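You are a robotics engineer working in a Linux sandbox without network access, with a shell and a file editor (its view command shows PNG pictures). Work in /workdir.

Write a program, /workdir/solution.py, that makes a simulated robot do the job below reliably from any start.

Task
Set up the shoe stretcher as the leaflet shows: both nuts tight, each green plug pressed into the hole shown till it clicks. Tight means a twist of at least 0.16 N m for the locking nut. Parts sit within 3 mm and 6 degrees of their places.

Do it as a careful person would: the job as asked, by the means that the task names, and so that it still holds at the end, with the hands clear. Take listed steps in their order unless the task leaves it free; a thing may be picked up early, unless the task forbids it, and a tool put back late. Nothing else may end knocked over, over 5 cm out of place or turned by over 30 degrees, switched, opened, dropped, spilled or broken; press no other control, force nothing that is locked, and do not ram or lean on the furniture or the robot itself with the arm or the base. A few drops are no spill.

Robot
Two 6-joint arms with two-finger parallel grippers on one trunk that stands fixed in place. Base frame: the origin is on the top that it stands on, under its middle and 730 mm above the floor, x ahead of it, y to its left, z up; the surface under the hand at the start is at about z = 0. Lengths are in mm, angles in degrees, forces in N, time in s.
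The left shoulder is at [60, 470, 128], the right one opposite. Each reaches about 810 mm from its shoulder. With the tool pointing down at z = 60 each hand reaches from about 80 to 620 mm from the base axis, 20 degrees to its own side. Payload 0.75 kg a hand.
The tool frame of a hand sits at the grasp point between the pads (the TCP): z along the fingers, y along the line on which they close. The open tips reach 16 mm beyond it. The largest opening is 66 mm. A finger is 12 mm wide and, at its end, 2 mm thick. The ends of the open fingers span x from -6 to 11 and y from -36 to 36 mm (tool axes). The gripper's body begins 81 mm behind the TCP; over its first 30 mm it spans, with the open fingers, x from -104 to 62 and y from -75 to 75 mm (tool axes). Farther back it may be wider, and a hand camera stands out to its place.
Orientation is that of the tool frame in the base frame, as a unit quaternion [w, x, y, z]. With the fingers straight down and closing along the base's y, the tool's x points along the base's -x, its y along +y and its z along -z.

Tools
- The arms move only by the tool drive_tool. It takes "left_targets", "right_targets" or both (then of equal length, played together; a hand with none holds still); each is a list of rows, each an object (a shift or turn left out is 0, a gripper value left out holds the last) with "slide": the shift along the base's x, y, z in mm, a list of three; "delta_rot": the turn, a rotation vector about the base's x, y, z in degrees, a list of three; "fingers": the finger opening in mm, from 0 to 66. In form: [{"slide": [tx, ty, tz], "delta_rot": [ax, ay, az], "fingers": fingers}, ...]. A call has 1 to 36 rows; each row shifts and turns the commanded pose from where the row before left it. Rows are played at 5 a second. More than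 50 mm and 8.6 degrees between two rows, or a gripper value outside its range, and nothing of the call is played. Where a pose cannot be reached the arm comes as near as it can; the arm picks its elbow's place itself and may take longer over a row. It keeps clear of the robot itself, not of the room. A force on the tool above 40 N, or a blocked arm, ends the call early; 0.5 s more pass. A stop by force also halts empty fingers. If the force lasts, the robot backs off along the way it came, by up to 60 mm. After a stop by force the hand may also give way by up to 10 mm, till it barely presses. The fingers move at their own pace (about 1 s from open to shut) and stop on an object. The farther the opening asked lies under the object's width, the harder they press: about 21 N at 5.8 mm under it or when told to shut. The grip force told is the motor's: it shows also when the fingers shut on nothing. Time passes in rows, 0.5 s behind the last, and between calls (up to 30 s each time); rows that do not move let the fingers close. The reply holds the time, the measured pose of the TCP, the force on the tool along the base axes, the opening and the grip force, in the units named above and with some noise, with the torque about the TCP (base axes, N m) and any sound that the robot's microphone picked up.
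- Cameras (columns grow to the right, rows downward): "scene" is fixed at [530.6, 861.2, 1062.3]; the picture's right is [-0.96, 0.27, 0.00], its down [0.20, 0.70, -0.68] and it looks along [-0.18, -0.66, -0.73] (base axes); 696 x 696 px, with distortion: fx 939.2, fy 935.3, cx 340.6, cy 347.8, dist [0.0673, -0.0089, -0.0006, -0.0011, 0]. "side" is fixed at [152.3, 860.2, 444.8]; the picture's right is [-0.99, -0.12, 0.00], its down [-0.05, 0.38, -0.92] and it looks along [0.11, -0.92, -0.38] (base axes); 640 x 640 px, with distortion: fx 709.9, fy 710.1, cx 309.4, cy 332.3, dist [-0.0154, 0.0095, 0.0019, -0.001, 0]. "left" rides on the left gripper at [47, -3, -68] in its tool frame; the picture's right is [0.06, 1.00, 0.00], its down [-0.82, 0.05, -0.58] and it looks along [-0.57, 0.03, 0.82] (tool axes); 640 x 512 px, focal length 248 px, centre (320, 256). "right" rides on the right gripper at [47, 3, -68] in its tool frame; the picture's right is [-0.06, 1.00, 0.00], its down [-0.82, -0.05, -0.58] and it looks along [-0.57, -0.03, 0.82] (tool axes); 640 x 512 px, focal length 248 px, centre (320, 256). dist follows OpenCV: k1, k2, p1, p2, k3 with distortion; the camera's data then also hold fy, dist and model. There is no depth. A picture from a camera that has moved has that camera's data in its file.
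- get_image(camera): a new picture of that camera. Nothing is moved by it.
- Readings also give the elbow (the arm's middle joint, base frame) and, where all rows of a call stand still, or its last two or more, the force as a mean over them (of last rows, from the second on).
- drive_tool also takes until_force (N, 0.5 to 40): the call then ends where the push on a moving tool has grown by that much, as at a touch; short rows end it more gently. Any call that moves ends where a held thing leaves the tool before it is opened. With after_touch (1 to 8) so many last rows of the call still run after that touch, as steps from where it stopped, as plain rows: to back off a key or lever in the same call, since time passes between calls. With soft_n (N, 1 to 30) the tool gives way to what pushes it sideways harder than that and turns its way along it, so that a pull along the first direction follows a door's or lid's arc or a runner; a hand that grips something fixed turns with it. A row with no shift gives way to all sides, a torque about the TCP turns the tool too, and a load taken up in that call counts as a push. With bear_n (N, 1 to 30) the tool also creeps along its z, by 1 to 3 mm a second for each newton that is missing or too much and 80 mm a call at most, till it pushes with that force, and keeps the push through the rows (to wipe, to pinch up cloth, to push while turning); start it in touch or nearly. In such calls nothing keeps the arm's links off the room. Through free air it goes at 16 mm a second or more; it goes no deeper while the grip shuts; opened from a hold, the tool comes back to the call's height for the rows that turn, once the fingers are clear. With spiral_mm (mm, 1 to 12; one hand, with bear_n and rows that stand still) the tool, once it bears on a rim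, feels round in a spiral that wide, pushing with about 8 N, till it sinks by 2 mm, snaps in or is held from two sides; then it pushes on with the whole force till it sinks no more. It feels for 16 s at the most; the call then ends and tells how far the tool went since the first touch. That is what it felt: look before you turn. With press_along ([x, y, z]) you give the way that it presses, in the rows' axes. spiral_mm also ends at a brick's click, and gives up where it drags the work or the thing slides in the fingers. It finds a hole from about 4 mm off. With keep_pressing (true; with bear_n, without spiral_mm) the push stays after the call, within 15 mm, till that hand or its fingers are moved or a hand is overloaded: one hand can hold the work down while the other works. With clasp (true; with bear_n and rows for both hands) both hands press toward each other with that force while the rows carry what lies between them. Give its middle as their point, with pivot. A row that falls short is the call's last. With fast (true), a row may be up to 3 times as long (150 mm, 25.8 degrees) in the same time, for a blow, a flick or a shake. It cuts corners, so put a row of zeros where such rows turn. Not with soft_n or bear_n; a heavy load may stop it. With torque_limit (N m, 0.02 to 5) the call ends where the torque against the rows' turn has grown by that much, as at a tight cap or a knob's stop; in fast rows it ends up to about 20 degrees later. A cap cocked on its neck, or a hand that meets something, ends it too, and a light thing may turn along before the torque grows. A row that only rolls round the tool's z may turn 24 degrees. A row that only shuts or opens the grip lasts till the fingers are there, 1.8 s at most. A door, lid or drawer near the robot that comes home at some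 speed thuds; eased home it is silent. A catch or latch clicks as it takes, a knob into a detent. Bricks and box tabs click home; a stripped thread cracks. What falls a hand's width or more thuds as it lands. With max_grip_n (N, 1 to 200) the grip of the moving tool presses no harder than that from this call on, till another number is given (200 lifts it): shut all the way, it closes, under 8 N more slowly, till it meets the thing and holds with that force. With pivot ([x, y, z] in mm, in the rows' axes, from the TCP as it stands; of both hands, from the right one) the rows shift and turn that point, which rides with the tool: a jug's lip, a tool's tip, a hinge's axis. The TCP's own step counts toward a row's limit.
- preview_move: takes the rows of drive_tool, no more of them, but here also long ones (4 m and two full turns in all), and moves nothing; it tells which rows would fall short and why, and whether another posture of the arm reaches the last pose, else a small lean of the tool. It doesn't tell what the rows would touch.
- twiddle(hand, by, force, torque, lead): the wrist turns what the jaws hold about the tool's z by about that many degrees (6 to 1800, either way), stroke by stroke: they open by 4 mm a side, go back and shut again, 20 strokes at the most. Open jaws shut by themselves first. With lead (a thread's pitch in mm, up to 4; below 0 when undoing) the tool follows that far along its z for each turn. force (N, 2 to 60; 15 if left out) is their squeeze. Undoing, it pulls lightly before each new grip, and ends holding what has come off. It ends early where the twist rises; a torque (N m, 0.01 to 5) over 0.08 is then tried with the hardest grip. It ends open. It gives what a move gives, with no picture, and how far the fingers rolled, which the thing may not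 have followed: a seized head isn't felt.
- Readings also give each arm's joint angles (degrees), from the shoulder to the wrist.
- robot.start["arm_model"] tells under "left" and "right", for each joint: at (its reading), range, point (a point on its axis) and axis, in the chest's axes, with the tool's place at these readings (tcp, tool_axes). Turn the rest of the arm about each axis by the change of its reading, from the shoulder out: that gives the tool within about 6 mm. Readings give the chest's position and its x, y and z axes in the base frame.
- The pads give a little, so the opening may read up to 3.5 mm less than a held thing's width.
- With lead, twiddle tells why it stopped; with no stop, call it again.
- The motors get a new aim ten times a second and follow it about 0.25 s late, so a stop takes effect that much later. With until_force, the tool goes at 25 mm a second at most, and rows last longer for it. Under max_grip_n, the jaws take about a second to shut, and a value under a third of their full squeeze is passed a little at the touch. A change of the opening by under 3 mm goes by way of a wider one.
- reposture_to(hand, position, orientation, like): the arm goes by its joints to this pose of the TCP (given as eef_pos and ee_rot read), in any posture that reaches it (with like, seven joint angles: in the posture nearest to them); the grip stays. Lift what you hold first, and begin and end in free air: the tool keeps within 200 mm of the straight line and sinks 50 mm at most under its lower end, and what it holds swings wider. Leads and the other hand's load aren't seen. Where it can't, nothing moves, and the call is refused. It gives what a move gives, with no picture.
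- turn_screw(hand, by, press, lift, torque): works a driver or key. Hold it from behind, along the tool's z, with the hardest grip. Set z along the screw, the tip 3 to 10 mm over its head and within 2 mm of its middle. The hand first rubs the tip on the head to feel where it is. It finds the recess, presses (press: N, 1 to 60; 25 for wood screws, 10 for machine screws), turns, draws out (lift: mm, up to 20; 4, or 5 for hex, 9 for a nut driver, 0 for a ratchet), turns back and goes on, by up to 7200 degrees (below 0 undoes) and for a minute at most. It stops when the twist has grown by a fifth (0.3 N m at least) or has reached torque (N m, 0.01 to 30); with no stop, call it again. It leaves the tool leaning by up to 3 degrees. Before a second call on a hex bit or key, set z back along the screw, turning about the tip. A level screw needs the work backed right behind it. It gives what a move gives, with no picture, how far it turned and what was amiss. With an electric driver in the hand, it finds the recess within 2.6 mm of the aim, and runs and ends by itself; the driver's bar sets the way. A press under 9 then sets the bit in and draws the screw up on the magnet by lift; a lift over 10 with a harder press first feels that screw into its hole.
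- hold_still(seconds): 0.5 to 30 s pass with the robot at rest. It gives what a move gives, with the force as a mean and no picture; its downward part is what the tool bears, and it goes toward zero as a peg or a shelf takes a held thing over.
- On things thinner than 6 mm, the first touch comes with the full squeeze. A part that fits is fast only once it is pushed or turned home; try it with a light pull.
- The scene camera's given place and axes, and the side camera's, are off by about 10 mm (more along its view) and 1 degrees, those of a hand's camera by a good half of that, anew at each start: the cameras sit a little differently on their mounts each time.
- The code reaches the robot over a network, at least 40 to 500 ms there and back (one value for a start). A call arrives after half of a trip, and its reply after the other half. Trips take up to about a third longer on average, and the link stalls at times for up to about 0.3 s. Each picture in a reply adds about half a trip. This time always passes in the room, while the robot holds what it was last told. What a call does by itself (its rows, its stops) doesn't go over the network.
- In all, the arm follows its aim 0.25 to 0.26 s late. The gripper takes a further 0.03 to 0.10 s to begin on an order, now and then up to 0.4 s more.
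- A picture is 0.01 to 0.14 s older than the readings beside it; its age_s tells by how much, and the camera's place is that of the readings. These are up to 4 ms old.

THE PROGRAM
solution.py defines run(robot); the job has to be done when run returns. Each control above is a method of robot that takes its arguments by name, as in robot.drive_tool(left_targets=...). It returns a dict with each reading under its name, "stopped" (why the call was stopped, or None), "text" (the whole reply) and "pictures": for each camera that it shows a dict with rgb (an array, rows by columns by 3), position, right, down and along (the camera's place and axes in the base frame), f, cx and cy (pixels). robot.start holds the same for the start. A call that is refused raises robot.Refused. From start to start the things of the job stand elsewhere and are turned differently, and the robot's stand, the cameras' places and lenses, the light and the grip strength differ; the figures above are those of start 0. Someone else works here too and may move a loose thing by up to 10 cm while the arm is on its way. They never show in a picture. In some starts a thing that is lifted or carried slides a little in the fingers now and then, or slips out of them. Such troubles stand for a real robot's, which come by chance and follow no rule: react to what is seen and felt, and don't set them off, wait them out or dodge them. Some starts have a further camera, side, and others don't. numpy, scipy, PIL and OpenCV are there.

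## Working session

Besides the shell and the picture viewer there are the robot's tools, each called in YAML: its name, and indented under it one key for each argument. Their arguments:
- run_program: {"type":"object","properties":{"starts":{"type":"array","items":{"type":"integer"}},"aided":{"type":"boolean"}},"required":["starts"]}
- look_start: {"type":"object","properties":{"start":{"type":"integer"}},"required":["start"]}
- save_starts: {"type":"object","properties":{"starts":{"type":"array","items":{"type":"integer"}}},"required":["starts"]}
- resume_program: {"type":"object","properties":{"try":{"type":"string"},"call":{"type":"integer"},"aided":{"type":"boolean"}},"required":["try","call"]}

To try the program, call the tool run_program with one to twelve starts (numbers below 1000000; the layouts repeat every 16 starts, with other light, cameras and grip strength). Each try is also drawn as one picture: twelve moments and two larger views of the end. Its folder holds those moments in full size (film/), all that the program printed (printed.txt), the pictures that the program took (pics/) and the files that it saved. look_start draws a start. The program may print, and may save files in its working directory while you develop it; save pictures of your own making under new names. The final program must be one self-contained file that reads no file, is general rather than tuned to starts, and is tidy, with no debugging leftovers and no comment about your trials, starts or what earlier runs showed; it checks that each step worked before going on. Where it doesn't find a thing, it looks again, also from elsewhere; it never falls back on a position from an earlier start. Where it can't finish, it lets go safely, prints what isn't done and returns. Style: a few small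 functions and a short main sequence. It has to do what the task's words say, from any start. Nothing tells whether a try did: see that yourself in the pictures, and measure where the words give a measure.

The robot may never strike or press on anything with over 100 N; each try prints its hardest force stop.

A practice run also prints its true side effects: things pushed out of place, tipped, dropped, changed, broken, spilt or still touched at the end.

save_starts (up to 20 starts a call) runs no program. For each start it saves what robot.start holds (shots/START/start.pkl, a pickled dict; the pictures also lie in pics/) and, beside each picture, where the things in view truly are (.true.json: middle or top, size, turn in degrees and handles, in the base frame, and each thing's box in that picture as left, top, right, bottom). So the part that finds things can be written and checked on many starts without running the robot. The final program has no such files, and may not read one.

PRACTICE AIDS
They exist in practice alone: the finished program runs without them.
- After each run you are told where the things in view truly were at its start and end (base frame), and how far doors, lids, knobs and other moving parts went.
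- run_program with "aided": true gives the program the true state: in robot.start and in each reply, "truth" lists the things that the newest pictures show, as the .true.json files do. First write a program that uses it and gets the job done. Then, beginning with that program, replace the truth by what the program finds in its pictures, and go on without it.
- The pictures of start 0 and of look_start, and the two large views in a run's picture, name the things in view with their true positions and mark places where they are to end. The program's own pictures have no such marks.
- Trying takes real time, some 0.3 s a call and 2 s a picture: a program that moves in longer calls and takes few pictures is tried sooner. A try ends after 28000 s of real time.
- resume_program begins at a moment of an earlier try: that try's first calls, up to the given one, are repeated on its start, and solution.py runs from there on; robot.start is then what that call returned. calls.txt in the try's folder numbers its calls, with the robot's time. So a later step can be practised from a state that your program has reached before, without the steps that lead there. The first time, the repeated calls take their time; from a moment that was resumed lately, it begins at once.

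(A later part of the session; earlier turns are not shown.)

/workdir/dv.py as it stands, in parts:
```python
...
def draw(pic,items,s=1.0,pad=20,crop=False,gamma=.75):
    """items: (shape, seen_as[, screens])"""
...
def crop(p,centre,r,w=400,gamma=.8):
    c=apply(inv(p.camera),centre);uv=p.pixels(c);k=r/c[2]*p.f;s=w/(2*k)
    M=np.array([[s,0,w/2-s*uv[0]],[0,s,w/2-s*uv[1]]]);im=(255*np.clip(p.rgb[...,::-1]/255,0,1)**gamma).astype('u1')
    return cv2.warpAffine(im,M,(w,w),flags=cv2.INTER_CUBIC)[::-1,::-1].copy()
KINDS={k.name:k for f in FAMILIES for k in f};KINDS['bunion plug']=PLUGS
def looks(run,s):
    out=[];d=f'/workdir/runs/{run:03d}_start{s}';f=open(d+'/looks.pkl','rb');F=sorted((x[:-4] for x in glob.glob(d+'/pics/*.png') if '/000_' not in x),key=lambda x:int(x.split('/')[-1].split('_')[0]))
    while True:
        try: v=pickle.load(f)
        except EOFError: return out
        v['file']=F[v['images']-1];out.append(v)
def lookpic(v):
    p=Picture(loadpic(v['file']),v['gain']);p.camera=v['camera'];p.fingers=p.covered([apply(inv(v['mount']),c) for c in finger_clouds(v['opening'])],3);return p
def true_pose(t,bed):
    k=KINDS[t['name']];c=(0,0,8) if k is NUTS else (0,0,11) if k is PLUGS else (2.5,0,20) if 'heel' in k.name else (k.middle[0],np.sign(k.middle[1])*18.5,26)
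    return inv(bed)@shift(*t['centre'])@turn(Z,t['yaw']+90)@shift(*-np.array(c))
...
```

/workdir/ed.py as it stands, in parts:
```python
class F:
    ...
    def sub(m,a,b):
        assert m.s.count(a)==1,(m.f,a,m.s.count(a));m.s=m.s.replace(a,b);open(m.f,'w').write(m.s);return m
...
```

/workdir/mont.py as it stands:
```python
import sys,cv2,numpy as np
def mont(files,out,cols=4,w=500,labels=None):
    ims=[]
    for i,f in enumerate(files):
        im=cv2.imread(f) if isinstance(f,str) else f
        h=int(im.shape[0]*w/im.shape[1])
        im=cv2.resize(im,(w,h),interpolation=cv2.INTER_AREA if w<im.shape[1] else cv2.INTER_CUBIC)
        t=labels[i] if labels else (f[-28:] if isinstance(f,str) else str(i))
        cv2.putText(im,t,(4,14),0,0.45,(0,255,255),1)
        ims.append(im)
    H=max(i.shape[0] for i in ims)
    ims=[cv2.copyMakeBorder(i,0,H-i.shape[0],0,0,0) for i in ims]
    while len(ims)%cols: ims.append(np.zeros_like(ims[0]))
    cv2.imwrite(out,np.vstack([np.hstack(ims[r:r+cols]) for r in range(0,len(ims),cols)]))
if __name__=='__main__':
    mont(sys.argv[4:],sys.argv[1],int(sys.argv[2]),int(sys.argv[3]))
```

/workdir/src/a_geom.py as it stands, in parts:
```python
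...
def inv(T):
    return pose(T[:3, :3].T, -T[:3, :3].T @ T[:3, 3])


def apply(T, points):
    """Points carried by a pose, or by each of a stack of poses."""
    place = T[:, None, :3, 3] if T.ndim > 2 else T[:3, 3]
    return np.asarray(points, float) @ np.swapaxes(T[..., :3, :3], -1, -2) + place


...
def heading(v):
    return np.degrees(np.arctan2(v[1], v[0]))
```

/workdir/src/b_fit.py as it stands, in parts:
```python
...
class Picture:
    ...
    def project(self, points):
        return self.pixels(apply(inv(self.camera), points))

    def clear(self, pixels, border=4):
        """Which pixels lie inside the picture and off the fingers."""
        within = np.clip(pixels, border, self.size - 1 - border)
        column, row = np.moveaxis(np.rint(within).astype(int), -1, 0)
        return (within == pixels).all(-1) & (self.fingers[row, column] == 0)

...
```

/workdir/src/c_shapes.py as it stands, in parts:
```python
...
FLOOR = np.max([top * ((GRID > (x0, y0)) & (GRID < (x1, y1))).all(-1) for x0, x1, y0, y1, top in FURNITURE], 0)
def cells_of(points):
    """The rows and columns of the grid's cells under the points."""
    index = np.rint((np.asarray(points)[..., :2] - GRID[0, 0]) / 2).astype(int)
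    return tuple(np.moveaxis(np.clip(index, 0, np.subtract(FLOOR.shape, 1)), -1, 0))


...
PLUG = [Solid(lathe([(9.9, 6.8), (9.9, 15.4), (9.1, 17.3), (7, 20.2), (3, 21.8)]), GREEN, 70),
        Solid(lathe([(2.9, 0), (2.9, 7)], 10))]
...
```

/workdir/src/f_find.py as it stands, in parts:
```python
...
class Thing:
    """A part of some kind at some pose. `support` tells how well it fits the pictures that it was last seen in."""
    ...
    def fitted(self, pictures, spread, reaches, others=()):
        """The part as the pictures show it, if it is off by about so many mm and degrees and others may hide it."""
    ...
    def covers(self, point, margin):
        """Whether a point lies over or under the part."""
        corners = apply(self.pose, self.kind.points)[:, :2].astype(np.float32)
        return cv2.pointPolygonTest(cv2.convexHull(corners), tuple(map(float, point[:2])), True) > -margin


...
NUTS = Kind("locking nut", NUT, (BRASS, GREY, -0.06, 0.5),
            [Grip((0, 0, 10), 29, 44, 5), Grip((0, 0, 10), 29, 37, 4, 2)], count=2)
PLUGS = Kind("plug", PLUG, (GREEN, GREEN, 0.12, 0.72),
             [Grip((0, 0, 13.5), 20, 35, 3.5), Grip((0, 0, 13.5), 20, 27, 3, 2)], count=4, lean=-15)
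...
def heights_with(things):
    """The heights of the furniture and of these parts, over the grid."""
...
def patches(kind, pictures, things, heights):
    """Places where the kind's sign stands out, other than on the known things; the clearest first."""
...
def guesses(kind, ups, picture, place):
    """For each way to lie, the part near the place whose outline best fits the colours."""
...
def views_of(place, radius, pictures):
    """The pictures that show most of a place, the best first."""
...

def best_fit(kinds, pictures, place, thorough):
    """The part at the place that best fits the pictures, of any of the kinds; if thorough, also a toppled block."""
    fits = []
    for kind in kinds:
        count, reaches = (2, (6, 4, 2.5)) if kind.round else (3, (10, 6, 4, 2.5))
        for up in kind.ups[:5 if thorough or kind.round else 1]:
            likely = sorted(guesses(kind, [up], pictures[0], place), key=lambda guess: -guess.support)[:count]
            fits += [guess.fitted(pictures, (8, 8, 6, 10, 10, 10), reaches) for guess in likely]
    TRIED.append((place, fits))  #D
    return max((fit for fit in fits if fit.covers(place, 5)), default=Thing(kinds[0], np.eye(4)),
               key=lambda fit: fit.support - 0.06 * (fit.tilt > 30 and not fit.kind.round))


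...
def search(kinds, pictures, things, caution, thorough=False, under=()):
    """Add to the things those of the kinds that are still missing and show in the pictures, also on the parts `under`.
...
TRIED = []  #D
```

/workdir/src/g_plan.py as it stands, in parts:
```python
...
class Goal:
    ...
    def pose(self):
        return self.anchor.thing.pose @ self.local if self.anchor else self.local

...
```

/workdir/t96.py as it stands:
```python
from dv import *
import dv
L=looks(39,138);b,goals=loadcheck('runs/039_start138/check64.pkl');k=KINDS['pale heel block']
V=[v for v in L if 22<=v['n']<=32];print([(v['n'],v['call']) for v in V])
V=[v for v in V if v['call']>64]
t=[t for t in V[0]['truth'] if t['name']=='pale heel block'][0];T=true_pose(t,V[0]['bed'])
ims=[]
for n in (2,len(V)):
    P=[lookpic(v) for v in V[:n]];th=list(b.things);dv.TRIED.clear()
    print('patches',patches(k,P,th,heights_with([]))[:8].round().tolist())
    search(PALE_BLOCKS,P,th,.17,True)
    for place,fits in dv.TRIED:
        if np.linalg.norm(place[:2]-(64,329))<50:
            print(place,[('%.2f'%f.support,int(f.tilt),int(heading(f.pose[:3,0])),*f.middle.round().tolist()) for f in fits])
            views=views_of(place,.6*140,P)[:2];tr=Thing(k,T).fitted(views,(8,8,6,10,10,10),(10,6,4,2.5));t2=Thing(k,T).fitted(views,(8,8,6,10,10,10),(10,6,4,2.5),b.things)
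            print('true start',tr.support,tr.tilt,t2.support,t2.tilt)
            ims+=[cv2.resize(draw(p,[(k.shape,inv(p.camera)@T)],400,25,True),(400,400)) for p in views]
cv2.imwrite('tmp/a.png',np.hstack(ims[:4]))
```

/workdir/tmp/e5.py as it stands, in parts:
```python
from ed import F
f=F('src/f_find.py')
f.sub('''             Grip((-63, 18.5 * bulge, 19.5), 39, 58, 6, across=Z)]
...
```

```bash
cd /workdir && cp -r src src_bak15 && cat > tmp/e.py <<'EOF'
from ed import *
f=F('src/f_find.py')
f.sub('''def best_fit(kinds, pictures, place, thorough):''','''def credit(fit):
    """A fit's support, but less if it is a toppled block or if it reaches into the ground."""
    points = apply(fit.pose, fit.kind.points)
    sunk = FLOOR[cells_of(points)].min() - points[:, 2].min()
    return fit.support - (not fit.kind.round) * (0.06 * (fit.tilt > 30) + 0.01 * max(sunk - 7, 0))


def best_fit(kinds, pictures, place, thorough):''')
f.sub('''    return max((fit for fit in fits if fit.covers(place, 5)), default=Thing(kinds[0], np.eye(4)),
               key=lambda fit: fit.support - 0.06 * (fit.tilt > 30 and not fit.kind.round))
''','''    return max((fit for fit in fits if fit.covers(place, 5)), default=Thing(kinds[0], np.eye(4)), key=credit)
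''')
EOF
cat ed.py; PYTHONPATH=. python3 tmp/e.py; diff src/f_find.py src_bak15/f_find.py; grep -n "" runs/039_start141/log.txt | cut -c1-230 | sed -n 1,200p | grep -n -E "survey|TROUBLE|push|move" 
```

```text
class F:
    def __init__(m,f): m.f=f;m.s=open(f).read()
    def sub(m,a,b):
        assert m.s.count(a)==1,(m.f,a,m.s.count(a));m.s=m.s.replace(a,b);open(m.f,'w').write(m.s);return m
    def block(m,a,b,new):
        i=m.s.index(a);j=m.s.index(b,i) if b else len(m.s);m.s=m.s[:i]+new+m.s[j:];open(m.f,'w').write(m.s);return m
162,168d161
< def credit(fit):
<     """A fit's support, but less if it is a toppled block or if it reaches into the ground."""
<     points = apply(fit.pose, fit.kind.points)
<     sunk = FLOOR[cells_of(points)].min() - points[:, 2].min()
<     return fit.support - (not fit.kind.round) * (0.06 * (fit.tilt > 30) + 0.01 * max(sunk - 7, 0))
< 
< 
178c171,172
<     return max((fit for fit in fits if fit.covers(place, 5)), default=Thing(kinds[0], np.eye(4)), key=credit)
---
>     return max((fit for fit in fits if fit.covers(place, 5)), default=Thing(kinds[0], np.eye(4)),
>                key=lambda fit: fit.support - 0.06 * (fit.tilt > 30 and not fit.kind.round))
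8:8:  survey 0 [('dark heel block', 62.0, -356.0, 31.0, 0, 0.93), ('short dark toe block', 40.0, -268.0, 37.0, 0, 1.01), ('long dark toe block', 63.0, -185.0, 38.0, 0, 1.05), ('long pale toe block', 29.0, 189.0, 38.0, 0, 0.97), ('sh
13:13:  push plug right 10.7 [-193.  -77.   15.] [34.  0.  0.] z [ 0.  0. -1.] y [-0.97  0.26  0.  ]
14:14:    pushed [-1.1 -2.1 -1.4 -0.2  0.   0. ] open 0.0 grip 17.4 F [-1.7 -5.5 -0.1]
16:16:  survey 0 [('plug', -193.0, 251.0, 15.0, 3, 1.03), ('plug', -144.0, 162.0, 27.0, 3, 1.03), ('plug', -63.0, -433.0, 16.0, 1, 1.03), ('plug', -168.0, -70.0, 10.0, 43, 0.97)]
20:20:  push plug right 12.4 [-164.  -71.    9.] [  1. -34.   0.] z [ 0.07 -0.02 -1.  ] y [0.26 0.97 0.  ]
21:21:    pushed [ 0.5  0.3 -0.1  0.2 -0.1  0.1] open 0.1 grip 17.6 F [ 2.4  5.7 -1.8]
22:22:  survey 0 [('plug', -193.0, 251.0, 15.0, 3, 1.03), ('plug', -144.0, 162.0, 27.0, 3, 1.03), ('plug', -63.0, -433.0, 16.0, 1, 1.03), ('plug', -168.0, -94.0, 11.0, 42, 1.01)]
34:34:  push plug left 11.6 [-193.  251.   14.] [34.  0.  0.] z [ 0.01 -0.03 -1.  ] y [0.97 0.26 0.  ]
35:35:    pushed [-0.9  0.9 -1.5  0.2  0.2  0.1] open 0.0 grip 16.9 F [-2.2  6.  -0.1]
37:37:  survey 0 [('plug', -144.0, 162.0, 27.0, 3, 1.03), ('plug', -63.0, -433.0, 16.0, 1, 1.03), ('plug', -165.0, -92.0, 9.0, 129, 0.92), ('plug', -166.0, 249.0, 13.0, 2, 0.89)]
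43:43:  push plug left 13.1 [-164.  248.    8.] [ -4. -30.   0.] z [ 0.1  -0.1  -0.99] y [0.71 0.71 0.  ]
44:44:    pushed [ 0.8  1.7 -0.6  0.   0.1  0.4] open 0.2 grip 18.7 F [-1.7  5.   0.4]
45:45:  survey 0 [('plug', -144.0, 162.0, 27.0, 3, 1.03), ('plug', -63.0, -433.0, 16.0, 1, 1.03), ('plug', -165.0, -92.0, 9.0, 129, 0.92), ('plug', -174.0, 235.0, 14.0, 2, 1.0)]
56:56:  push plug right 9.9 [-144.  163.   26.] [  8. -29.   0.] z [ 0.  0. -1.] y [-0.26  0.97  0.  ]
57:57:    pushed [-0.2  0.9 -1.   0.1  0.  -0.2] open 0.1 grip 18.7 F [ 4.9 14.7 -1.6]
59:59:  survey 0 [('plug', -63.0, -433.0, 16.0, 1, 1.03), ('plug', -165.0, -92.0, 9.0, 129, 0.92), ('plug', -173.0, 235.0, 8.0, 130, 0.92)]
60:60:  survey 1 [('plug', -63.0, -433.0, 16.0, 1, 1.03), ('plug', -165.0, -92.0, 9.0, 129, 0.92), ('plug', -173.0, 235.0, 8.0, 130, 0.92)]
65:65:  survey 2 [('plug', -63.0, -433.0, 16.0, 1, 1.03), ('plug', -165.0, -92.0, 9.0, 129, 0.92), ('plug', -173.0, 235.0, 8.0, 130, 0.92), ('plug', -143.0, 146.0, 25.0, 3, 0.81)]
71:71:  push plug left 12.2 [-144.  143.   21.] [30.  2.  0.] z [ 0.05 -0.05 -1.  ] y [0.71 0.71 0.  ]
72:72:    pushed [-1.1  0.5 -0.8  0.7  0.1 -0. ] open 0.1 grip 16.8 F [-3.1  7.5 -0.8]
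74:74:  survey 0 [('plug', -63.0, -433.0, 16.0, 1, 1.03), ('plug', -165.0, -92.0, 9.0, 129, 0.92), ('plug', -173.0, 235.0, 8.0, 130, 0.92)]
75:75:  survey 1 [('plug', -63.0, -433.0, 16.0, 1, 1.03), ('plug', -165.0, -92.0, 9.0, 129, 0.92), ('plug', -173.0, 235.0, 8.0, 130, 0.92)]
79:79:  survey 2 [('plug', -63.0, -433.0, 16.0, 1, 1.03), ('plug', -165.0, -92.0, 9.0, 129, 0.92), ('plug', -173.0, 235.0, 8.0, 130, 0.92)]
88:88:  push plug right 11.4 [ -63. -431.   15.] [-30.   0.   0.] z [-0.06  0.03 -1.  ] y [0.5  0.87 0.  ]
89:89:    pushed [ 1.2  0.2  0.6 -0.  -0.2 -0.2] open 0.2 grip 18.6 F [ 6.9 -1.7 -1.4]
90:90:  survey 0 [('plug', -165.0, -92.0, 9.0, 129, 0.92), ('plug', -173.0, 234.0, 9.0, 132, 0.98), ('plug', -98.0, -435.0, 14.0, 2, 1.04)]
92:92:  survey 1 [('plug', -165.0, -92.0, 9.0, 129, 0.92), ('plug', -173.0, 234.0, 9.0, 132, 0.98), ('plug', -98.0, -435.0, 14.0, 2, 1.04), ('plug', -124.0, 147.0, 20.0, 94, 0.96)]
98:98:  push plug right 8.3 [ -98. -435.    7.] [33.  9.  0.] z [-0.07  0.07 -0.99] y [0.71 0.71 0.  ]
99:99:    pushed [-4.2 -4.6 -0.  -0.1  0.1 -1. ] open 0.2 grip 17.4 F [-7.6 -3.7  2.3]
100:100:  survey 0 [('plug', -165.0, -92.0, 9.0, 129, 0.92), ('plug', -173.0, 234.0, 9.0, 132, 0.98), ('plug', -124.0, 147.0, 20.0, 94, 0.96), ('plug', -84.0, -430.0, 7.0, 177, 0.92)]
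```

```bash
cd /workdir && sed -n 56,95p runs/039_start141/log.txt | cut -c1-200; ls runs/039_start141; cat > t97.py <<'EOF'
from dv import *
import dv
L=looks(39,141)
P=np.array([-124,147,20.])
V=[v for v in L if 50<=v['n']<=95]
ims=[]
for v in V:
    p=lookpic(v)
    uv=p.project(P)
    if p.clear(uv) and apply(inv(p.camera),P)[2]>0:
        im=crop(p,P,45,200);cv2.putText(im,str(v['n']),(3,15),0,.5,(0,0,255),1);ims.append(im)
while len(ims)%8: ims.append(np.zeros_like(ims[0]))
cv2.imwrite('tmp/a.png',np.vstack([np.hstack(ims[i:i+8]) for i in range(0,len(ims),8)]))
EOF
python3 t97.py
```

```text
  push plug right 9.9 [-144.  163.   26.] [  8. -29.   0.] z [ 0.  0. -1.] y [-0.26  0.97  0.  ]
    pushed [-0.2  0.9 -1.   0.1  0.  -0.2] open 0.1 grip 18.7 F [ 4.9 14.7 -1.6]
      look#51 left sup 0.79 n 442 [-0.2 -0.4  0.1 -0.  -0.  -0. ] moving 0.52
  survey 0 [('plug', -63.0, -433.0, 16.0, 1, 1.03), ('plug', -165.0, -92.0, 9.0, 129, 0.92), ('plug', -173.0, 235.0, 8.0, 130, 0.92)]
  survey 1 [('plug', -63.0, -433.0, 16.0, 1, 1.03), ('plug', -165.0, -92.0, 9.0, 129, 0.92), ('plug', -173.0, 235.0, 8.0, 130, 0.92)]
      look#64 right sup 0.86 n 410 [ 0.   0.3 -0.2  0.   0.  -0. ] moving 0.40
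      look#65 right sup 0.92 n 421 [ 0.1 -0.4  0.3 -0.  -0.  -0. ] moving 0.31
      TIGHT ROUTE 664 [0 0] [ 162. -450.  260.] [ -51. -496.  260.]
      look#69 left sup 0.73 n 395 [ 0.   0.2 -0.5  0.1 -0.  -0. ] moving 0.59
  survey 2 [('plug', -63.0, -433.0, 16.0, 1, 1.03), ('plug', -165.0, -92.0, 9.0, 129, 0.92), ('plug', -173.0, 235.0, 8.0, 130, 0.92), ('plug', -143.0, 146.0, 25.0, 3, 0.81)]
      look#71 left sup 0.78 n 309 [ 1.5  1.9  0.8 -0.1  0.3  0.1] moving 0.48
      look#73 left sup 0.84 n 243 [ 0.7  0.3 -0.7  0.  -0.   0. ] moving 0.31
      sunk 0.95 0.75 [ 2.1 -1.4  1.2]
    #73 plug sup 0.95 at [-144.6  157.4   20.8] t90 d [-1.3 -2.5 -4.5] | true [ 2.  -0.6  1.2] t90
PLUG [-144.  143.   21.] 90 -87 True
  push plug left 12.2 [-144.  143.   21.] [30.  2.  0.] z [ 0.05 -0.05 -1.  ] y [0.71 0.71 0.  ]
    pushed [-1.1  0.5 -0.8  0.7  0.1 -0. ] open 0.1 grip 16.8 F [-3.1  7.5 -0.8]
      look#76 left sup 0.78 n 472 [-0.  -0.1 -0.3  0.  -0.1 -0.1] moving 0.46
  survey 0 [('plug', -63.0, -433.0, 16.0, 1, 1.03), ('plug', -165.0, -92.0, 9.0, 129, 0.92), ('plug', -173.0, 235.0, 8.0, 130, 0.92)]
  survey 1 [('plug', -63.0, -433.0, 16.0, 1, 1.03), ('plug', -165.0, -92.0, 9.0, 129, 0.92), ('plug', -173.0, 235.0, 8.0, 130, 0.92)]
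      look#88 right sup 0.86 n 405 [ 0.1  0.4 -0.   0.  -0.   0. ] moving 0.38
      look#89 right sup 0.90 n 399 [ 0.1 -0.5  0.7 -0.  -0.1  0. ] moving 0.40
      look#91 left sup 0.73 n 442 [-0.3  1.3  0.4  0.   0.   0. ] moving 0.66
  survey 2 [('plug', -63.0, -433.0, 16.0, 1, 1.03), ('plug', -165.0, -92.0, 9.0, 129, 0.92), ('plug', -173.0, 235.0, 8.0, 130, 0.92)]
      look#94 right sup 0.96 n 336 [-0.  -0.2 -0.3  0.1  0.  -0. ] moving 0.66
      look#95 right sup 0.99 n 223 [-0.5 -0.8  1.3 -0.2  0.1 -0.1] moving 1.08
      sunk 0.98 0.89 [ 0.6 -0.3  0. ]
    #95 plug sup 0.98 at [-182.4  239.4   18.5] t132 d [ 0.  -0.7  1. ] | true [0.3 0.5 0.8] t125
PLUG [-173.  234.    9.] 132 -28 True
      sunk 1.03 0.87 [ 0.2 -1.5  0.8]
    #98 plug sup 1.03 at [ -63.2 -431.4    0.6] t0 d [-0.4  1.4 -1.2] | true [ 0.2 -1.6 -0.5] t0
PLUG [ -63. -431.   15.] 0 0 True
  push plug right 11.4 [ -63. -431.   15.] [-30.   0.   0.] z [-0.06  0.03 -1.  ] y [0.5  0.87 0.  ]
    pushed [ 1.2  0.2  0.6 -0.  -0.2 -0.2] open 0.2 grip 18.6 F [ 6.9 -1.7 -1.4]
  survey 0 [('plug', -165.0, -92.0, 9.0, 129, 0.92), ('plug', -173.0, 234.0, 9.0, 132, 0.98), ('plug', -98.0, -435.0, 14.0, 2, 1.04)]
      look#101 right sup 0.92 n 435 [-0.3  0.1  0.2 -0.   0.1 -0.1] moving 0.35
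  survey 1 [('plug', -165.0, -92.0, 9.0, 129, 0.92), ('plug', -173.0, 234.0, 9.0, 132, 0.98), ('plug', -98.0, -435.0, 14.0, 2, 1.04), ('plug', -124.0, 147.0, 20.0, 94, 0.96)]
      look#110 right sup 1.04 n 230 [ 0.9 -0.7  0.9 -0.  -0.1 -0.1] moving 0.31
      look#112 right sup 0.78 n 290 [ 0.4  1.3  0.4 -0.  -0.1  0.1] moving 0.34
      sunk 0.92 0.84 [-0.  -0.2 -0.6]
calls.txt
film
film.png
log.txt
looks.pkl
pics
printed.txt
solution.py
```

View /workdir/tmp/a.png

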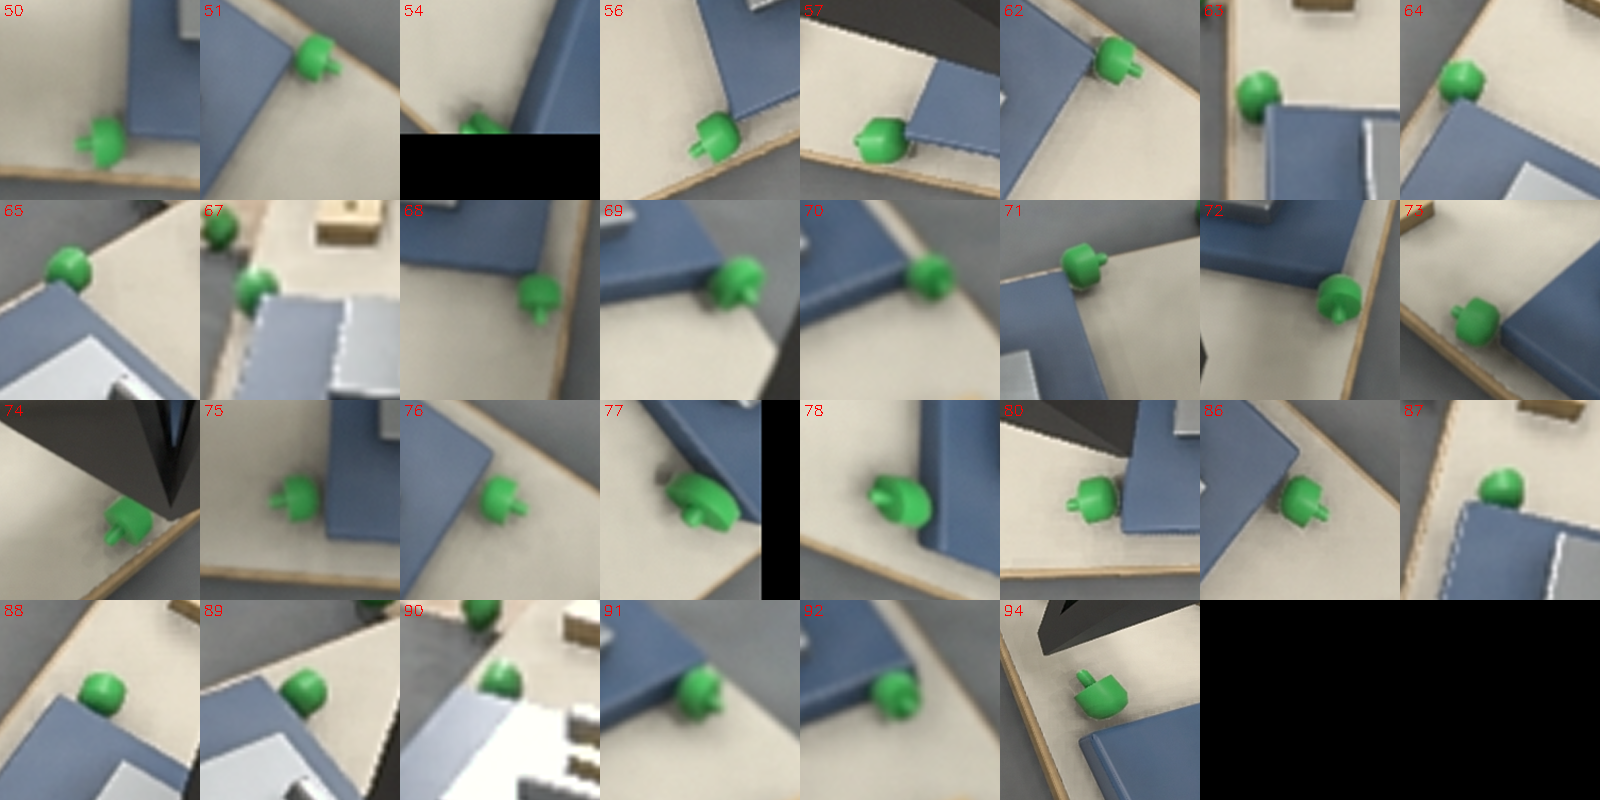

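```bash
cd /workdir && cat > t98.py <<'EOF'
from dv import *
import dv
L=looks(39,141)
for a,b in ((50,51),(50,61),(75,76),(75,86),(75,92)):
    V=[v for v in L if a<=v['n']<=b];P=[lookpic(v) for v in V]
    th=[Thing(KINDS[t['name']],true_pose(t,V[0]['bed']),1) for t in V[0]['truth'] if t['name'] in KINDS and 'plug' not in t['name']]
    dv.TRIED.clear()
    print(a,b,'patches',patches(PLUGS,P,th,heights_with([]))[:8].round().tolist())
    search([PLUGS],P,th,.17,True)
    for place,fits in dv.TRIED:
        if np.linalg.norm(place[:2]-(-135,147))<40:
            print('  ',place,[('%.2f'%f.support,int(f.tilt),*f.middle.round().tolist(),f.covers(place,5)) for f in fits])
EOF
python3 t98.py
```

```text
50 51 patches [[-174.0, 236.0, 0.0], [-166.0, -94.0, 0.0], [-142.0, 142.0, 12.0]]
   [-142.  142.   12.] [('0.81', 4, -142.0, 146.0, 25.0, True), ('0.66', 83, -144.0, 144.0, 23.0, True), ('0.61', 85, -144.0, 146.0, 24.0, True), ('0.69', 175, -143.0, 145.0, 19.0, True), ('0.76', 49, -144.0, 146.0, 24.0, True), ('0.75', 47, -144.0, 145.0, 25.0, True), ('0.63', 159, -142.0, 144.0, 19.0, True), ('0.51', 135, -141.0, 147.0, 23.0, True)]
50 61 patches [[-168.0, -92.0, 0.0], [-174.0, 236.0, 0.0], [-64.0, -434.0, 0.0], [-142.0, 144.0, 12.0]]
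   [-142.  144.   12.] [('0.81', 3, -143.0, 146.0, 25.0, True), ('0.68', 83, -144.0, 144.0, 22.0, True), ('0.59', 88, -143.0, 143.0, 21.0, True), ('0.71', 176, -143.0, 145.0, 19.0, True), ('0.73', 48, -144.0, 146.0, 24.0, True), ('0.73', 46, -144.0, 145.0, 25.0, True), ('0.66', 159, -142.0, 144.0, 19.0, True), ('0.58', 136, -141.0, 147.0, 22.0, True)]
75 76 patches [[-174.0, 236.0, 0.0], [-166.0, -94.0, 0.0], [-124.0, 146.0, 12.0]]
   [-124.  146.   12.] [('0.70', 1, -123.0, 144.0, 26.0, True), ('0.66', 87, -122.0, 146.0, 18.0, True), ('0.58', 81, -124.0, 149.0, 16.0, True), ('0.58', 174, -122.0, 144.0, 18.0, True), ('0.69', 51, -122.0, 142.0, 24.0, True), ('0.68', 45, -123.0, 148.0, 23.0, True), ('0.54', 135, -121.0, 143.0, 20.0, True), ('0.60', 135, -126.0, 151.0, 19.0, True)]
75 86 patches [[-176.0, 236.0, 0.0], [-168.0, -94.0, 0.0], [-124.0, 146.0, 12.0], [-64.0, -432.0, 0.0]]
   [-124.  146.   12.] [('0.70', 1, -123.0, 144.0, 26.0, True), ('0.66', 87, -122.0, 146.0, 18.0, True), ('0.58', 81, -124.0, 149.0, 16.0, True), ('0.58', 174, -122.0, 144.0, 18.0, True), ('0.69', 51, -122.0, 142.0, 24.0, True), ('0.68', 45, -123.0, 148.0, 23.0, True), ('0.54', 135, -121.0, 143.0, 20.0, True), ('0.60', 135, -126.0, 151.0, 19.0, True)]
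75 92 patches [[-176.0, 236.0, 0.0], [-168.0, -92.0, 0.0], [-124.0, 146.0, 12.0], [-64.0, -432.0, 0.0], [-136.0, -128.0, 28.0], [208.0, -86.0, 0.0], [208.0, -28.0, 0.0], [24.0, -64.0, 40.0]]
   [-124.  146.   12.] [('0.70', 1, -123.0, 144.0, 26.0, True), ('0.66', 87, -122.0, 146.0, 18.0, True), ('0.58', 81, -124.0, 149.0, 16.0, True), ('0.58', 174, -122.0, 144.0, 18.0, True), ('0.69', 51, -122.0, 142.0, 24.0, True), ('0.68', 45, -123.0, 148.0, 23.0, True), ('0.54', 135, -121.0, 143.0, 20.0, True), ('0.60', 135, -126.0, 151.0, 19.0, True)]
```

```bash
cd /workdir && cat > t99.py <<'EOF'
from dv import *
import dv
L=looks(39,141)
ims=[]
for a,b,place in ((50,51,(-142,142,12.)),(75,76,(-124,146,12.))):
    V=[v for v in L if a<=v['n']<=b];P=[lookpic(v) for v in V];place=np.array(place)
    views=views_of(place,13,P)
    print([P.index(v) for v in views])
    for pic in views:
        G=sorted(guesses(PLUGS,[PLUGS.ups[1]],pic,place),key=lambda g:-g.support)
        print([('%.2f'%g.support,int(heading(g.pose[:3,2]))) for g in G])
        for g in G[:3]:
            f1=g.fitted([pic],(8,8,6,10,10,10),(6,4,2.5));f2=g.fitted(views,(8,8,6,10,10,10),(6,4,2.5))
            print('   ',int(heading(g.pose[:3,2])),g.middle.round(1),'single %.2f'%f1.support,f1.middle.round(1),'both %.2f'%f2.support,f2.middle.round(1),int(heading(f2.pose[:3,2])))
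        f2=G[0].fitted(views,(8,8,6,10,10,10),(6,4,2.5))
        ims+=[cv2.resize(draw(p,[(PLUG,inv(p.camera)@f2.pose)],300,12,True),(300,300)) for p in views]
cv2.imwrite('tmp/a.png',np.vstack([np.hstack(ims[:4]),np.hstack(ims[4:])]))
EOF
python3 t99.py
```

```text
[0, 1]
[('0.86', -150), ('0.86', 180), ('0.84', 149), ('0.81', 120), ('0.80', 89), ('0.78', -120), ('0.75', -90), ('0.63', -60), ('0.61', 59), ('0.61', -29), ('0.60', 30), ('0.58', 0)]
    -150 [-143.8  142.    21.9] single 0.71 [-144.2  144.5   22.6] both 0.66 [-144.1  144.1   22.7] -146
    180 [-143.8  143.8   21.9] single 0.75 [-144.4  145.7   23.9] both 0.61 [-144.3  145.8   24.4] -177
    149 [-142.   143.8   21.9] single 0.63 [-142.1  142.9   20.3] both 0.64 [-142.9  142.9   20.9] 149
[('0.88', 59), ('0.87', 30), ('0.81', -60), ('0.81', 0), ('0.81', -29), ('0.81', 89), ('0.79', 120), ('0.67', 149), ('0.66', -90), ('0.64', 180), ('0.61', -120), ('0.60', -150)]
    59 [-142.   143.8   21.9] single 0.64 [-142.1  146.9   22.3] both 0.51 [-140.7  142.1   20.4] 58
    30 [-140.2  143.8   21.9] single 0.66 [-141.4  146.6   23.2] both 0.54 [-141.3  143.3   19.9] 39
    -60 [-142.   142.    21.9] single 0.80 [-142.1  143.6   21.3] both 0.79 [-141.6  143.3   22.2] -51
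[1, 0]
[('0.86', 59), ('0.86', 30), ('0.83', 89), ('0.82', -29), ('0.79', 0), ('0.79', -60), ('0.71', 120), ('0.67', -90), ('0.62', 149), ('0.61', -150), ('0.61', -120), ('0.59', 180)]
    59 [-124.   147.8   21.9] single 0.66 [-122.2  145.8   20.9] both 0.66 [-122.   145.6   18.2] 53
    30 [-120.5  147.8   21.9] single 0.85 [-122.8  150.1   23.5] both 0.58 [-123.8  148.8   16.3] 33
    89 [-124.   149.5   21.9] single 0.73 [-123.8  147.6   20.1] both 0.71 [-123.3  146.3   21.4] 88
[('0.85', 149), ('0.83', -150), ('0.81', 120), ('0.80', 180), ('0.80', 89), ('0.80', -90), ('0.79', -120), ('0.63', 30), ('0.63', -60), ('0.61', 59), ('0.61', -29), ('0.59', 0)]
    149 [-124.   149.5   21.9] single 0.73 [-124.7  147.2   20.7] both 0.60 [-124.9  146.8   19.9] 156
    -150 [-127.5  146.    21.9] single 0.74 [-126.   148.6   22.6] both 0.61 [-125.2  148.5   21.5] -151
    120 [-124.   147.8   21.9] single 0.72 [-124.3  146.3   19.9] both 0.68 [-124.   147.    19.4] 123
```

View /workdir/tmp/a.png

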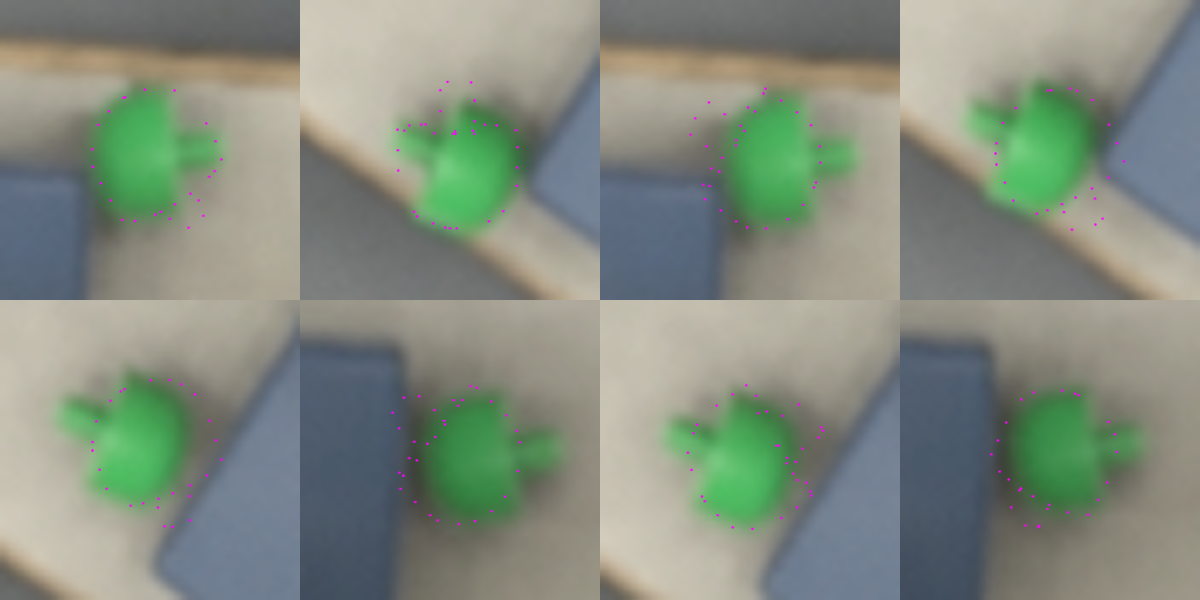

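```bash
cd /workdir && cat > tmp/e.py <<'EOF'
from ed import *
f=F('src/f_find.py')
f.sub('''        count, reaches = (2, (6, 4, 2.5)) if kind.round else (3, (10, 6, 4, 2.5))
''','''        count, reaches = {PLUGS: 12, NUTS: 2}.get(kind, 3), (6, 4, 2.5) if kind.round else (10, 6, 4, 2.5)
''')
EOF
PYTHONPATH=. python3 tmp/e.py; cat > t98.py <<'EOF'
from dv import *
import dv
L=looks(39,141)
for a,b in ((50,51),(50,61),(75,76),(75,86),(75,92),(87,92),(62,70)):
    V=[v for v in L if a<=v['n']<=b];P=[lookpic(v) for v in V]
    th=[Thing(KINDS[t['name']],true_pose(t,V[0]['bed']),1) for t in V[0]['truth'] if t['name'] in KINDS and 'plug' not in t['name']]
    t0=time.time()
    out=[]
    for place in patches(PLUGS,P,th,heights_with([]))[:25]:
        views=views_of(place,13,P)[:2]
        if views:
            f=best_fit([PLUGS],views,place,True);out.append((place[:2].tolist(),'%.2f'%f.support,int(f.tilt)))
    print(a,b,'%.1fs'%(time.time()-t0),out)
EOF
python3 t98.py; python3 t96.py | cut -c1-100
```

```text
50 51 1.4s [([-174.0, 236.0], '0.91', 42), ([-166.0, -94.0], '0.92', 101), ([-142.0, 142.0], '0.96', 98)]
50 61 2.4s [([-168.0, -92.0], '0.92', 47), ([-174.0, 236.0], '0.91', 42), ([-64.0, -434.0], '1.03', 1), ([-142.0, 144.0], '0.96', 98)]
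75 76 1.5s [([-174.0, 236.0], '0.92', 43), ([-166.0, -94.0], '0.87', 42), ([-124.0, 146.0], '0.95', 98)]
75 86 2.4s [([-176.0, 236.0], '0.90', 39), ([-168.0, -94.0], '1.00', 44), ([-124.0, 146.0], '0.95', 98), ([-64.0, -432.0], '1.03', 1)]
75 92 5.0s [([-176.0, 236.0], '0.90', 39), ([-168.0, -92.0], '1.00', 43), ([-124.0, 146.0], '0.95', 98), ([-64.0, -432.0], '1.03', 1), ([-136.0, -128.0], '0.00', 86), ([208.0, -86.0], '0.00', 96), ([208.0, -28.0], '0.00', 1), ([24.0, -64.0], '0.00', 0), ([2.0, -64.0], '0.00', 85)]
87 92 4.7s [([-168.0, -92.0], '0.98', 43), ([-124.0, 146.0], '0.97', 49), ([-174.0, 234.0], '0.91', 42), ([-66.0, -440.0], '0.81', 52), ([-52.0, -414.0], '0.76', 58), ([-136.0, -128.0], '0.00', 91), ([208.0, -86.0], '0.00', 1), ([208.0, -28.0], '0.00', 1), ([24.0, -64.0], '0.00', 2), ([2.0, -64.0], '0.00', 85)]
62 70 3.2s [([-168.0, -92.0], '0.93', 41), ([-174.0, 234.0], '0.97', 41), ([-142.0, 144.0], '0.96', 46), ([-64.0, -432.0], '1.04', 2), ([208.0, -86.0], '0.00', 5), ([208.0, -28.0], '0.00', 2)]
[(22, 66), (23, 68), (24, 70), (25, 72), (26, 74), (27, 76), (28, 79), (29, 81), (30, 83), (31, 85),
patches [[50.0, 334.0, 12.0], [-92.0, 250.0, 12.0], [-204.0, 614.0, 0.0], [96.0, 728.0, 0.0], [88.0,
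[ 50. 334.  12.] [('0.75', 1, 0, 64.0, 328.0, 33.0), ('0.75', 1, 0, 64.0, 328.0, 33.0), ('0.74', 1, 
true start 0.7469666827980342 1.6401978469139455 0.7469666827980342 1.6401978469139455
patches [[-110.0, 304.0, 22.0], [50.0, 334.0, 12.0], [-92.0, 250.0, 12.0], [-114.0, 254.0, 22.0], [-
[ 50. 334.  12.] [('0.75', 0, 0, 65.0, 329.0, 28.0), ('0.75', 0, 0, 65.0, 329.0, 27.0), ('0.75', 0, 
true start 0.7534963675243056 0.5551890838892265 0.7534963675243056 0.5551890838892265
```

```bash
cd /workdir && sed -i "s/^    for place,fits in dv.TRIED:/    print([(t.kind.name,round(t.tilt),round(t.support,2)) for t in th if t.kind is k]);search(PALE_BLOCKS,P,th,0,True);print([(t.kind.name,round(t.tilt),round(t.support,2)) for t in th if t.kind is k])\n    for place,fits in dv.TRIED:/" t96.py && python3 t96.py | grep "^\[[(\]]"; python3 t96.py | grep -E "heel|^\[\]"; cat src/g_plan.py
```

```text
[]
[('pale heel block', 2, np.float64(0.75))]
[]
[('pale heel block', 1, np.float64(0.75))]


# ---------------------------------------------------------------- choosing arms, grasps and places to regrasp

REGRASP, TIPS = 7, shift(3.5, 0, 16.3)


def plate(x0, x1, half, z):
    return [(x, y, z) for x in np.linspace(x0, x1, 4) for y in np.linspace(-half, half, int(half / 8) + 2)]


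FINGER = np.vstack([FINGER_EDGE, along_edges([Solid(FINGER_PIECES[0])], 6), *FINGER_PIECES[1:]])
HAND_BODY = np.vstack([plate(-30, 30, 75, -81), plate(-91, -54, 22, -85), plate(-111, -105, 22, -105),
                       plate(30, 62, 10, -62), circle(45, -170, 10), circle(45, -240, 10)])


def hand_points(opening):
    return np.vstack([(FINGER + [0, opening / 2, 0]) * [1, side, 1] for side in (1, -1)] + [HAND_BODY])


def hand_at(x, y, z, yaw=0, lean=0):
    """The tool pointing down with its camera toward the robot, then leaning and turned by so many degrees."""
    return shift(x, y, z) @ turn(Z, yaw) @ turn(Y, -lean) @ DOWN


def leaning_tools(point, held):
    """Poses that put a pose that rides with the tool at a point, upright or leaning, and their leans."""
    ways = list(itertools.product(range(0, 360, 15), range(-24, 25, 2)))
    return np.array([hand_at(*point, yaw, lean) for yaw, lean in ways]) @ inv(held), np.array(ways)[:, 1]


def disc(radius):
    return cv2.getStructuringElement(cv2.MORPH_ELLIPSE, (radius + 1, radius + 1))


class Terrain:
    """The heights of the furniture, the parts, the leaflet, the walls, and the robot's own trunk and feet.
    The leaflet counts as standing `brush` mm farther back."""
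    MARGINS = (0, 2, 4, 8, 14)

    def __init__(self, things, base, brush=0):
        x, y = np.moveaxis(GRID, -1, 0)
        leaflet_stand = np.minimum(1.4 * (x - brush - 168), 280) * (x - brush > 188) * (abs(y - 30) < 290)
        heights = np.maximum(heights_with(things), leaflet_stand)
        heights[(x > 380) | (y < -630)] = 900
        x, y = np.moveaxis((GRID - base[:2, 3]) @ base[:2, :2], -1, 0)
        self.from_feet = np.hypot(x - 60, abs(y) - 470)
        heights[self.from_feet < 97] = 84
        heights[self.from_feet < 55] = 165
        heights[np.hypot(x, y) < 50] = 900
        self.heights = [cv2.dilate(heights.astype(np.float32), disc(margin)) for margin in self.MARGINS]

    def room(self, points):
        """About how far each point is from everything, a rail on the side wall included, up to the widest margin."""
        cells = cells_of(points)
        room = np.max([np.minimum(points[..., 2] - heights[cells], margin)
                       for heights, margin in zip(self.heights, self.MARGINS)], 0)
        return np.minimum(room, np.maximum(points[..., 1] - RAIL[0] - 17, RAIL[1] - 60 - points[..., 2]))

    def level_spots(self, radius):
        """In each strip of the table, the middle of the widest level area, if it has at least this radius.
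        Wide areas, which are for the wooden blocks, keep off the bare wood, where those are hard to see."""
        level = cv2.morphologyEx(self.heights[0], cv2.MORPH_GRADIENT, disc(2)) == 0
        level &= (FLOOR > 0) | (abs(GRID[..., 1]) < 190) | (radius < 35)
        free = 2 * cv2.distanceTransform(level.astype(np.uint8), cv2.DIST_L2, 3)
        usable = (abs(GRID[..., 0] + 55) < 185) & (self.heights[0] < 20)
        free = np.minimum(free, radius + 25) * usable - abs(GRID[..., 0]) / 100
        strips = [free * (abs(GRID[..., 1] - y) < 35) for y in range(-350, 351, 70)]
        return [np.dstack([GRID, FLOOR]).reshape(-1, 3)[strip.argmax()] for strip in strips if strip.max() > radius]


def strain(arm, tools, opening, terrain, elbow, rise=0):
    """How awkward each of the tool's poses is, counting the way in along the fingers and a rise from it.

    The arm is steadier with its elbow bent by at least so much, and poses near those of its mishaps count as worse.
    What is out of reach or would touch is infinite."""
    shape, tools = tools.shape[:-2], tools.reshape(-1, 4, 4)
    costs = np.full(len(tools), np.inf)
    index = np.flatnonzero((tools[:, 2, 2] < -0.55) & (abs(tools[:, 2, 1]) < 0.4))
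    raised = tools.copy()
    raised[:, 2, 3] = np.maximum(tools[:, 2, 3] + rise, 100)
    for way in (raised, tools @ shift(z=-40), tools) if len(index) else ():
        angles = arm.angles_for(way[index])
        inside = (angles > [-150, -95, 28, -120, 22, -163]) & (angles < [91, 64, 165, 120, 120, 163])
        inside = inside.all(1) & (arm.rail_room(angles) > 15)
        index, angles = index[inside], angles[inside]
        if not len(index):
            break
    if len(index):
        points = hand_points(opening)
        placed = apply(tools[index], points)
        room = terrain.room(placed) + np.interp(points[:, 2], [-80, -30, 10], [-3, 1, 3])
        from_feet = np.where(placed[..., 2] < 90, terrain.from_feet[cells_of(placed)], np.inf).min(1)
        lean, list_ = np.degrees(np.arccos(np.minimum(-tools[index, 2, 2], 1))), np.degrees(tools[index, 2, 1])
        shortfalls = [(elbow - angles[:, 2]) / 14, (40 - angles[:, 4]) / 12, abs(angles[:, 5]) / 300,
                      lean / 28, abs(list_) / 8, (125 - from_feet) / 6]
        costs[index] = (np.maximum(shortfalls, 0) ** 2).sum(0) + (np.maximum(10 - room, 0) ** 2).sum(1) / 150
        costs[index[room.min(1) < 3.5]] = np.inf
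    for count, mishap in enumerate(arm.mishaps, 1):
        costs += 3 * count * np.exp(-(((tools - mishap) / (1, 1, 1, 70)) ** 2).sum((1, 2)))
    return costs.reshape(shape)


def least_strain(arms, tools, opening, terrain, elbow, extra=0):
    """The arm that best takes one of the tool's poses, and how awkward each of them is for it."""
    costs = [strain(arm, tools, opening, terrain, elbow) + extra for arm in arms]
    return min(zip(arms, costs), key=lambda choice: choice[1].min())


def grasps_of(kind, grip):
    """The tool's poses in the part's frame: a row for each way to hold it, with the turns that its symmetry allows."""
    ways = itertools.product([0] if kind.round else [0, 180], np.arange(-180, 180, 7.5 if kind.round else 5))
    holds = np.array([turn(Y, lean) @ turn(Z, yaw) @ DOWN @ shift(-3.5, 0, grip.overlap - 16.3) for yaw, lean in ways])
    turns = np.array([turn(Z, angle) for angle in (range(0, 360, 15) if kind.round else [0])])
    grasps = shift(*grip.point) @ swing(Y, grip.across) @ turns @ holds[:, None]
    return grasps[[apply(inv(row[0]), kind.points)[:, 2].min() > -52 for row in grasps]]


class Goal:
    """Where a part belongs: in the bed's frame, or in that of the part at another goal. On its way down it meets
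    the first edge `clear` mm above that place, and is caught `caught` mm above it."""

    def __init__(self, kind, local, clear=2, caught=0, anchor=None):
        self.kind, self.local, self.clear, self.caught, self.anchor = kind, local, clear, caught, anchor
        self.thing, self.turned, self.tries, self.done = None, 0, 0, False

    @property
    def pose(self):
        return self.anchor.thing.pose @ self.local if self.anchor else self.local

    def level(self):
        """The part at this goal, from now on taken to stand level and at the goal's height."""
        off = twist_of(inv(self.pose) @ self.thing.pose) * [1, 1, 0, 0, 0, 1]
        self.thing.take(Thing(self.kind, self.pose @ from_twist(off)))
        return self.thing

    def near(self, thing):
        return np.linalg.norm(thing.middle - apply(self.pose, self.kind.middle)) < 30

    def holds(self, thing):
        off = twist_of(inv(self.pose) @ thing.pose)
        if self.kind.round:
            lean = angle_between(thing.pose[:3, 2], self.pose[:3, 2])
            return np.linalg.norm(off[:2]) < 3 and -10 < off[2] < 9 and lean < 15
        return np.linalg.norm(off[:2]) < 2.7 and abs(off[2]) < 2.7 and np.linalg.norm(off[3:]) < 4


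def rests(kind, terrain, ups):
    """Poses in which a part can be set down on the table, with one of these axes up."""
    ways = [(up, yaw) for up in ups
            for yaw in range(0, 360, 30 if not kind.round else 360 if abs(up[2]) > 0.99 else 45)]
    return [kind.resting(*way, spot) for spot in terrain.level_spots(kind.size / 2 + 12) for way in ways]


def unhandiness(kind, grasps):
    """How badly each grasp lets the camera watch the part on its way into its place."""
    lean = np.degrees(np.arctan2(grasps[:, 2, 0], -grasps[:, 2, 2]))
    return np.where(abs(lean) < (31 if kind.round else 41), ((lean - kind.lean) / 20) ** 2, np.inf)


def onward_costs(costs):
    """The least cost of getting from each place to the first one, given the costs by place, arm and way to hold."""
    onward = np.r_[0, np.full(len(costs) - 1, np.inf)]
    for _ in range(3):
        holding = (costs + onward[:, None, None]).min(0)
        onward[1:] = (costs[1:] + holding).min((1, 2)) + REGRASP
    return onward


def plan(arms, thing, goal, terrain):
    """The next move that brings a part nearer to its goal: the arm, the grip, the grasp, and where to put the part.
    It is set down on the way where it must change hands or be turned over."""
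    kind = thing.kind
    grasps = [grasps_of(kind, grip) for grip in kind.grips]
    grips, ways = [grip for grip, rows in zip(kind.grips, grasps) for _ in rows], np.concatenate(grasps)

    def costs_at(T, elbow, rise=0):
        return np.array([np.concatenate([
            strain(arm, T @ rows, grip.width + 7 if rise else grip.opening, terrain, elbow, rise) + grip.cost / 2
            for grip, rows in zip(kind.grips, grasps)]) for arm in arms])

    here = costs_at(thing.pose, 45)
    unhandy = unhandiness(kind, ways[:, 0])[:, None] if goal.caught else 0
    places, costs = [goal.pose], [costs_at(shift(z=6) @ goal.pose, 62, goal.clear) + unhandy]
    if (here.min(2) + costs[0].min(2)).min() > REGRASP and np.isfinite(here.min()):
        toppled = angle_between(thing.pose[2, :3], goal.pose[2, :3]) > 30
        places += rests(kind, terrain, kind.ups[:3 if kind.round else 2 if toppled else 1])
        costs += [costs_at(T, 50) for T in places[1:]]
    each = np.min(costs, 3)
    totals = here.min(2) + each + onward_costs(each)[:, None, None]
    if np.isfinite(totals.min()):
        place, arm, way = np.unravel_index(totals.argmin(), totals.shape)
        grasp = ways[way, here[arm, way].argmin()]
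        PLANNED[:] = [totals.min(), here[arm, way].min(), each[place, arm, way], np.degrees(np.arctan2(ways[way, 0, 2, 0], -ways[way, 0, 2, 2])), kind.grips.index(grips[way])]  #D
        target = copy.copy(goal) if place == 0 else Goal(kind, places[place])
        target.local = target.local @ ways[way, costs[place][arm, way].argmin()] @ inv(grasp)
        return arms[arm], grips[way], grasp, target
PLANNED = []  #D


def pushes(arms, thing, others):
    """The ways for the shut fingertips to push a part toward free space: the cost, the arm, its pose and its stroke."""
    around, amid = (Terrain(things, arms[0].base, 6) for things in (others, [*others, thing]))
    kind, skin = thing.kind, apply(thing.pose, thing.kind.skin)
    angles = heading(thing.pose[:3, 0]) + np.arange(0, 360, 15 if kind.round else 90)
    for angle, height, length in itertools.product(angles, (7, 14), 15 + kind.size * np.array([0.15, 0.35])):
        way, run_up = turn(Z, angle)[:3, 0], 10 + kind.size / 8
        blocked = (around.room(skin + 3 * Z + np.linspace(0, length, 6)[:, None, None] * way) < 0).sum(1)
        if blocked.max() > blocked[0]:
            continue
        crowded = (14 - around.room(skin + 14 * Z + length * way)).mean()
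        remote = np.sum((((thing.middle + length * way)[:2] + (40, 0)) / (150, 400)) ** 4)
        start = thing.middle - way * (run_up + ((thing.middle - skin) @ way).max())
        tools, stroke = leaning_tools((*start[:2], skin[:, 2].min() + height), TIPS)[0], way * (run_up + length)
        for arm in arms:
            on_the_way = [strain(arm, shift(*share * stroke) @ tools, 0, around, 45) for share in (0.33, 0.67, 1)]
            costs = strain(arm, tools, 0, amid, 45) + np.max(on_the_way, 0)
            if np.isfinite(costs.min()):
                yield costs.min() + 3 * crowded + remote, arm, tools[costs.argmin()], stroke
```

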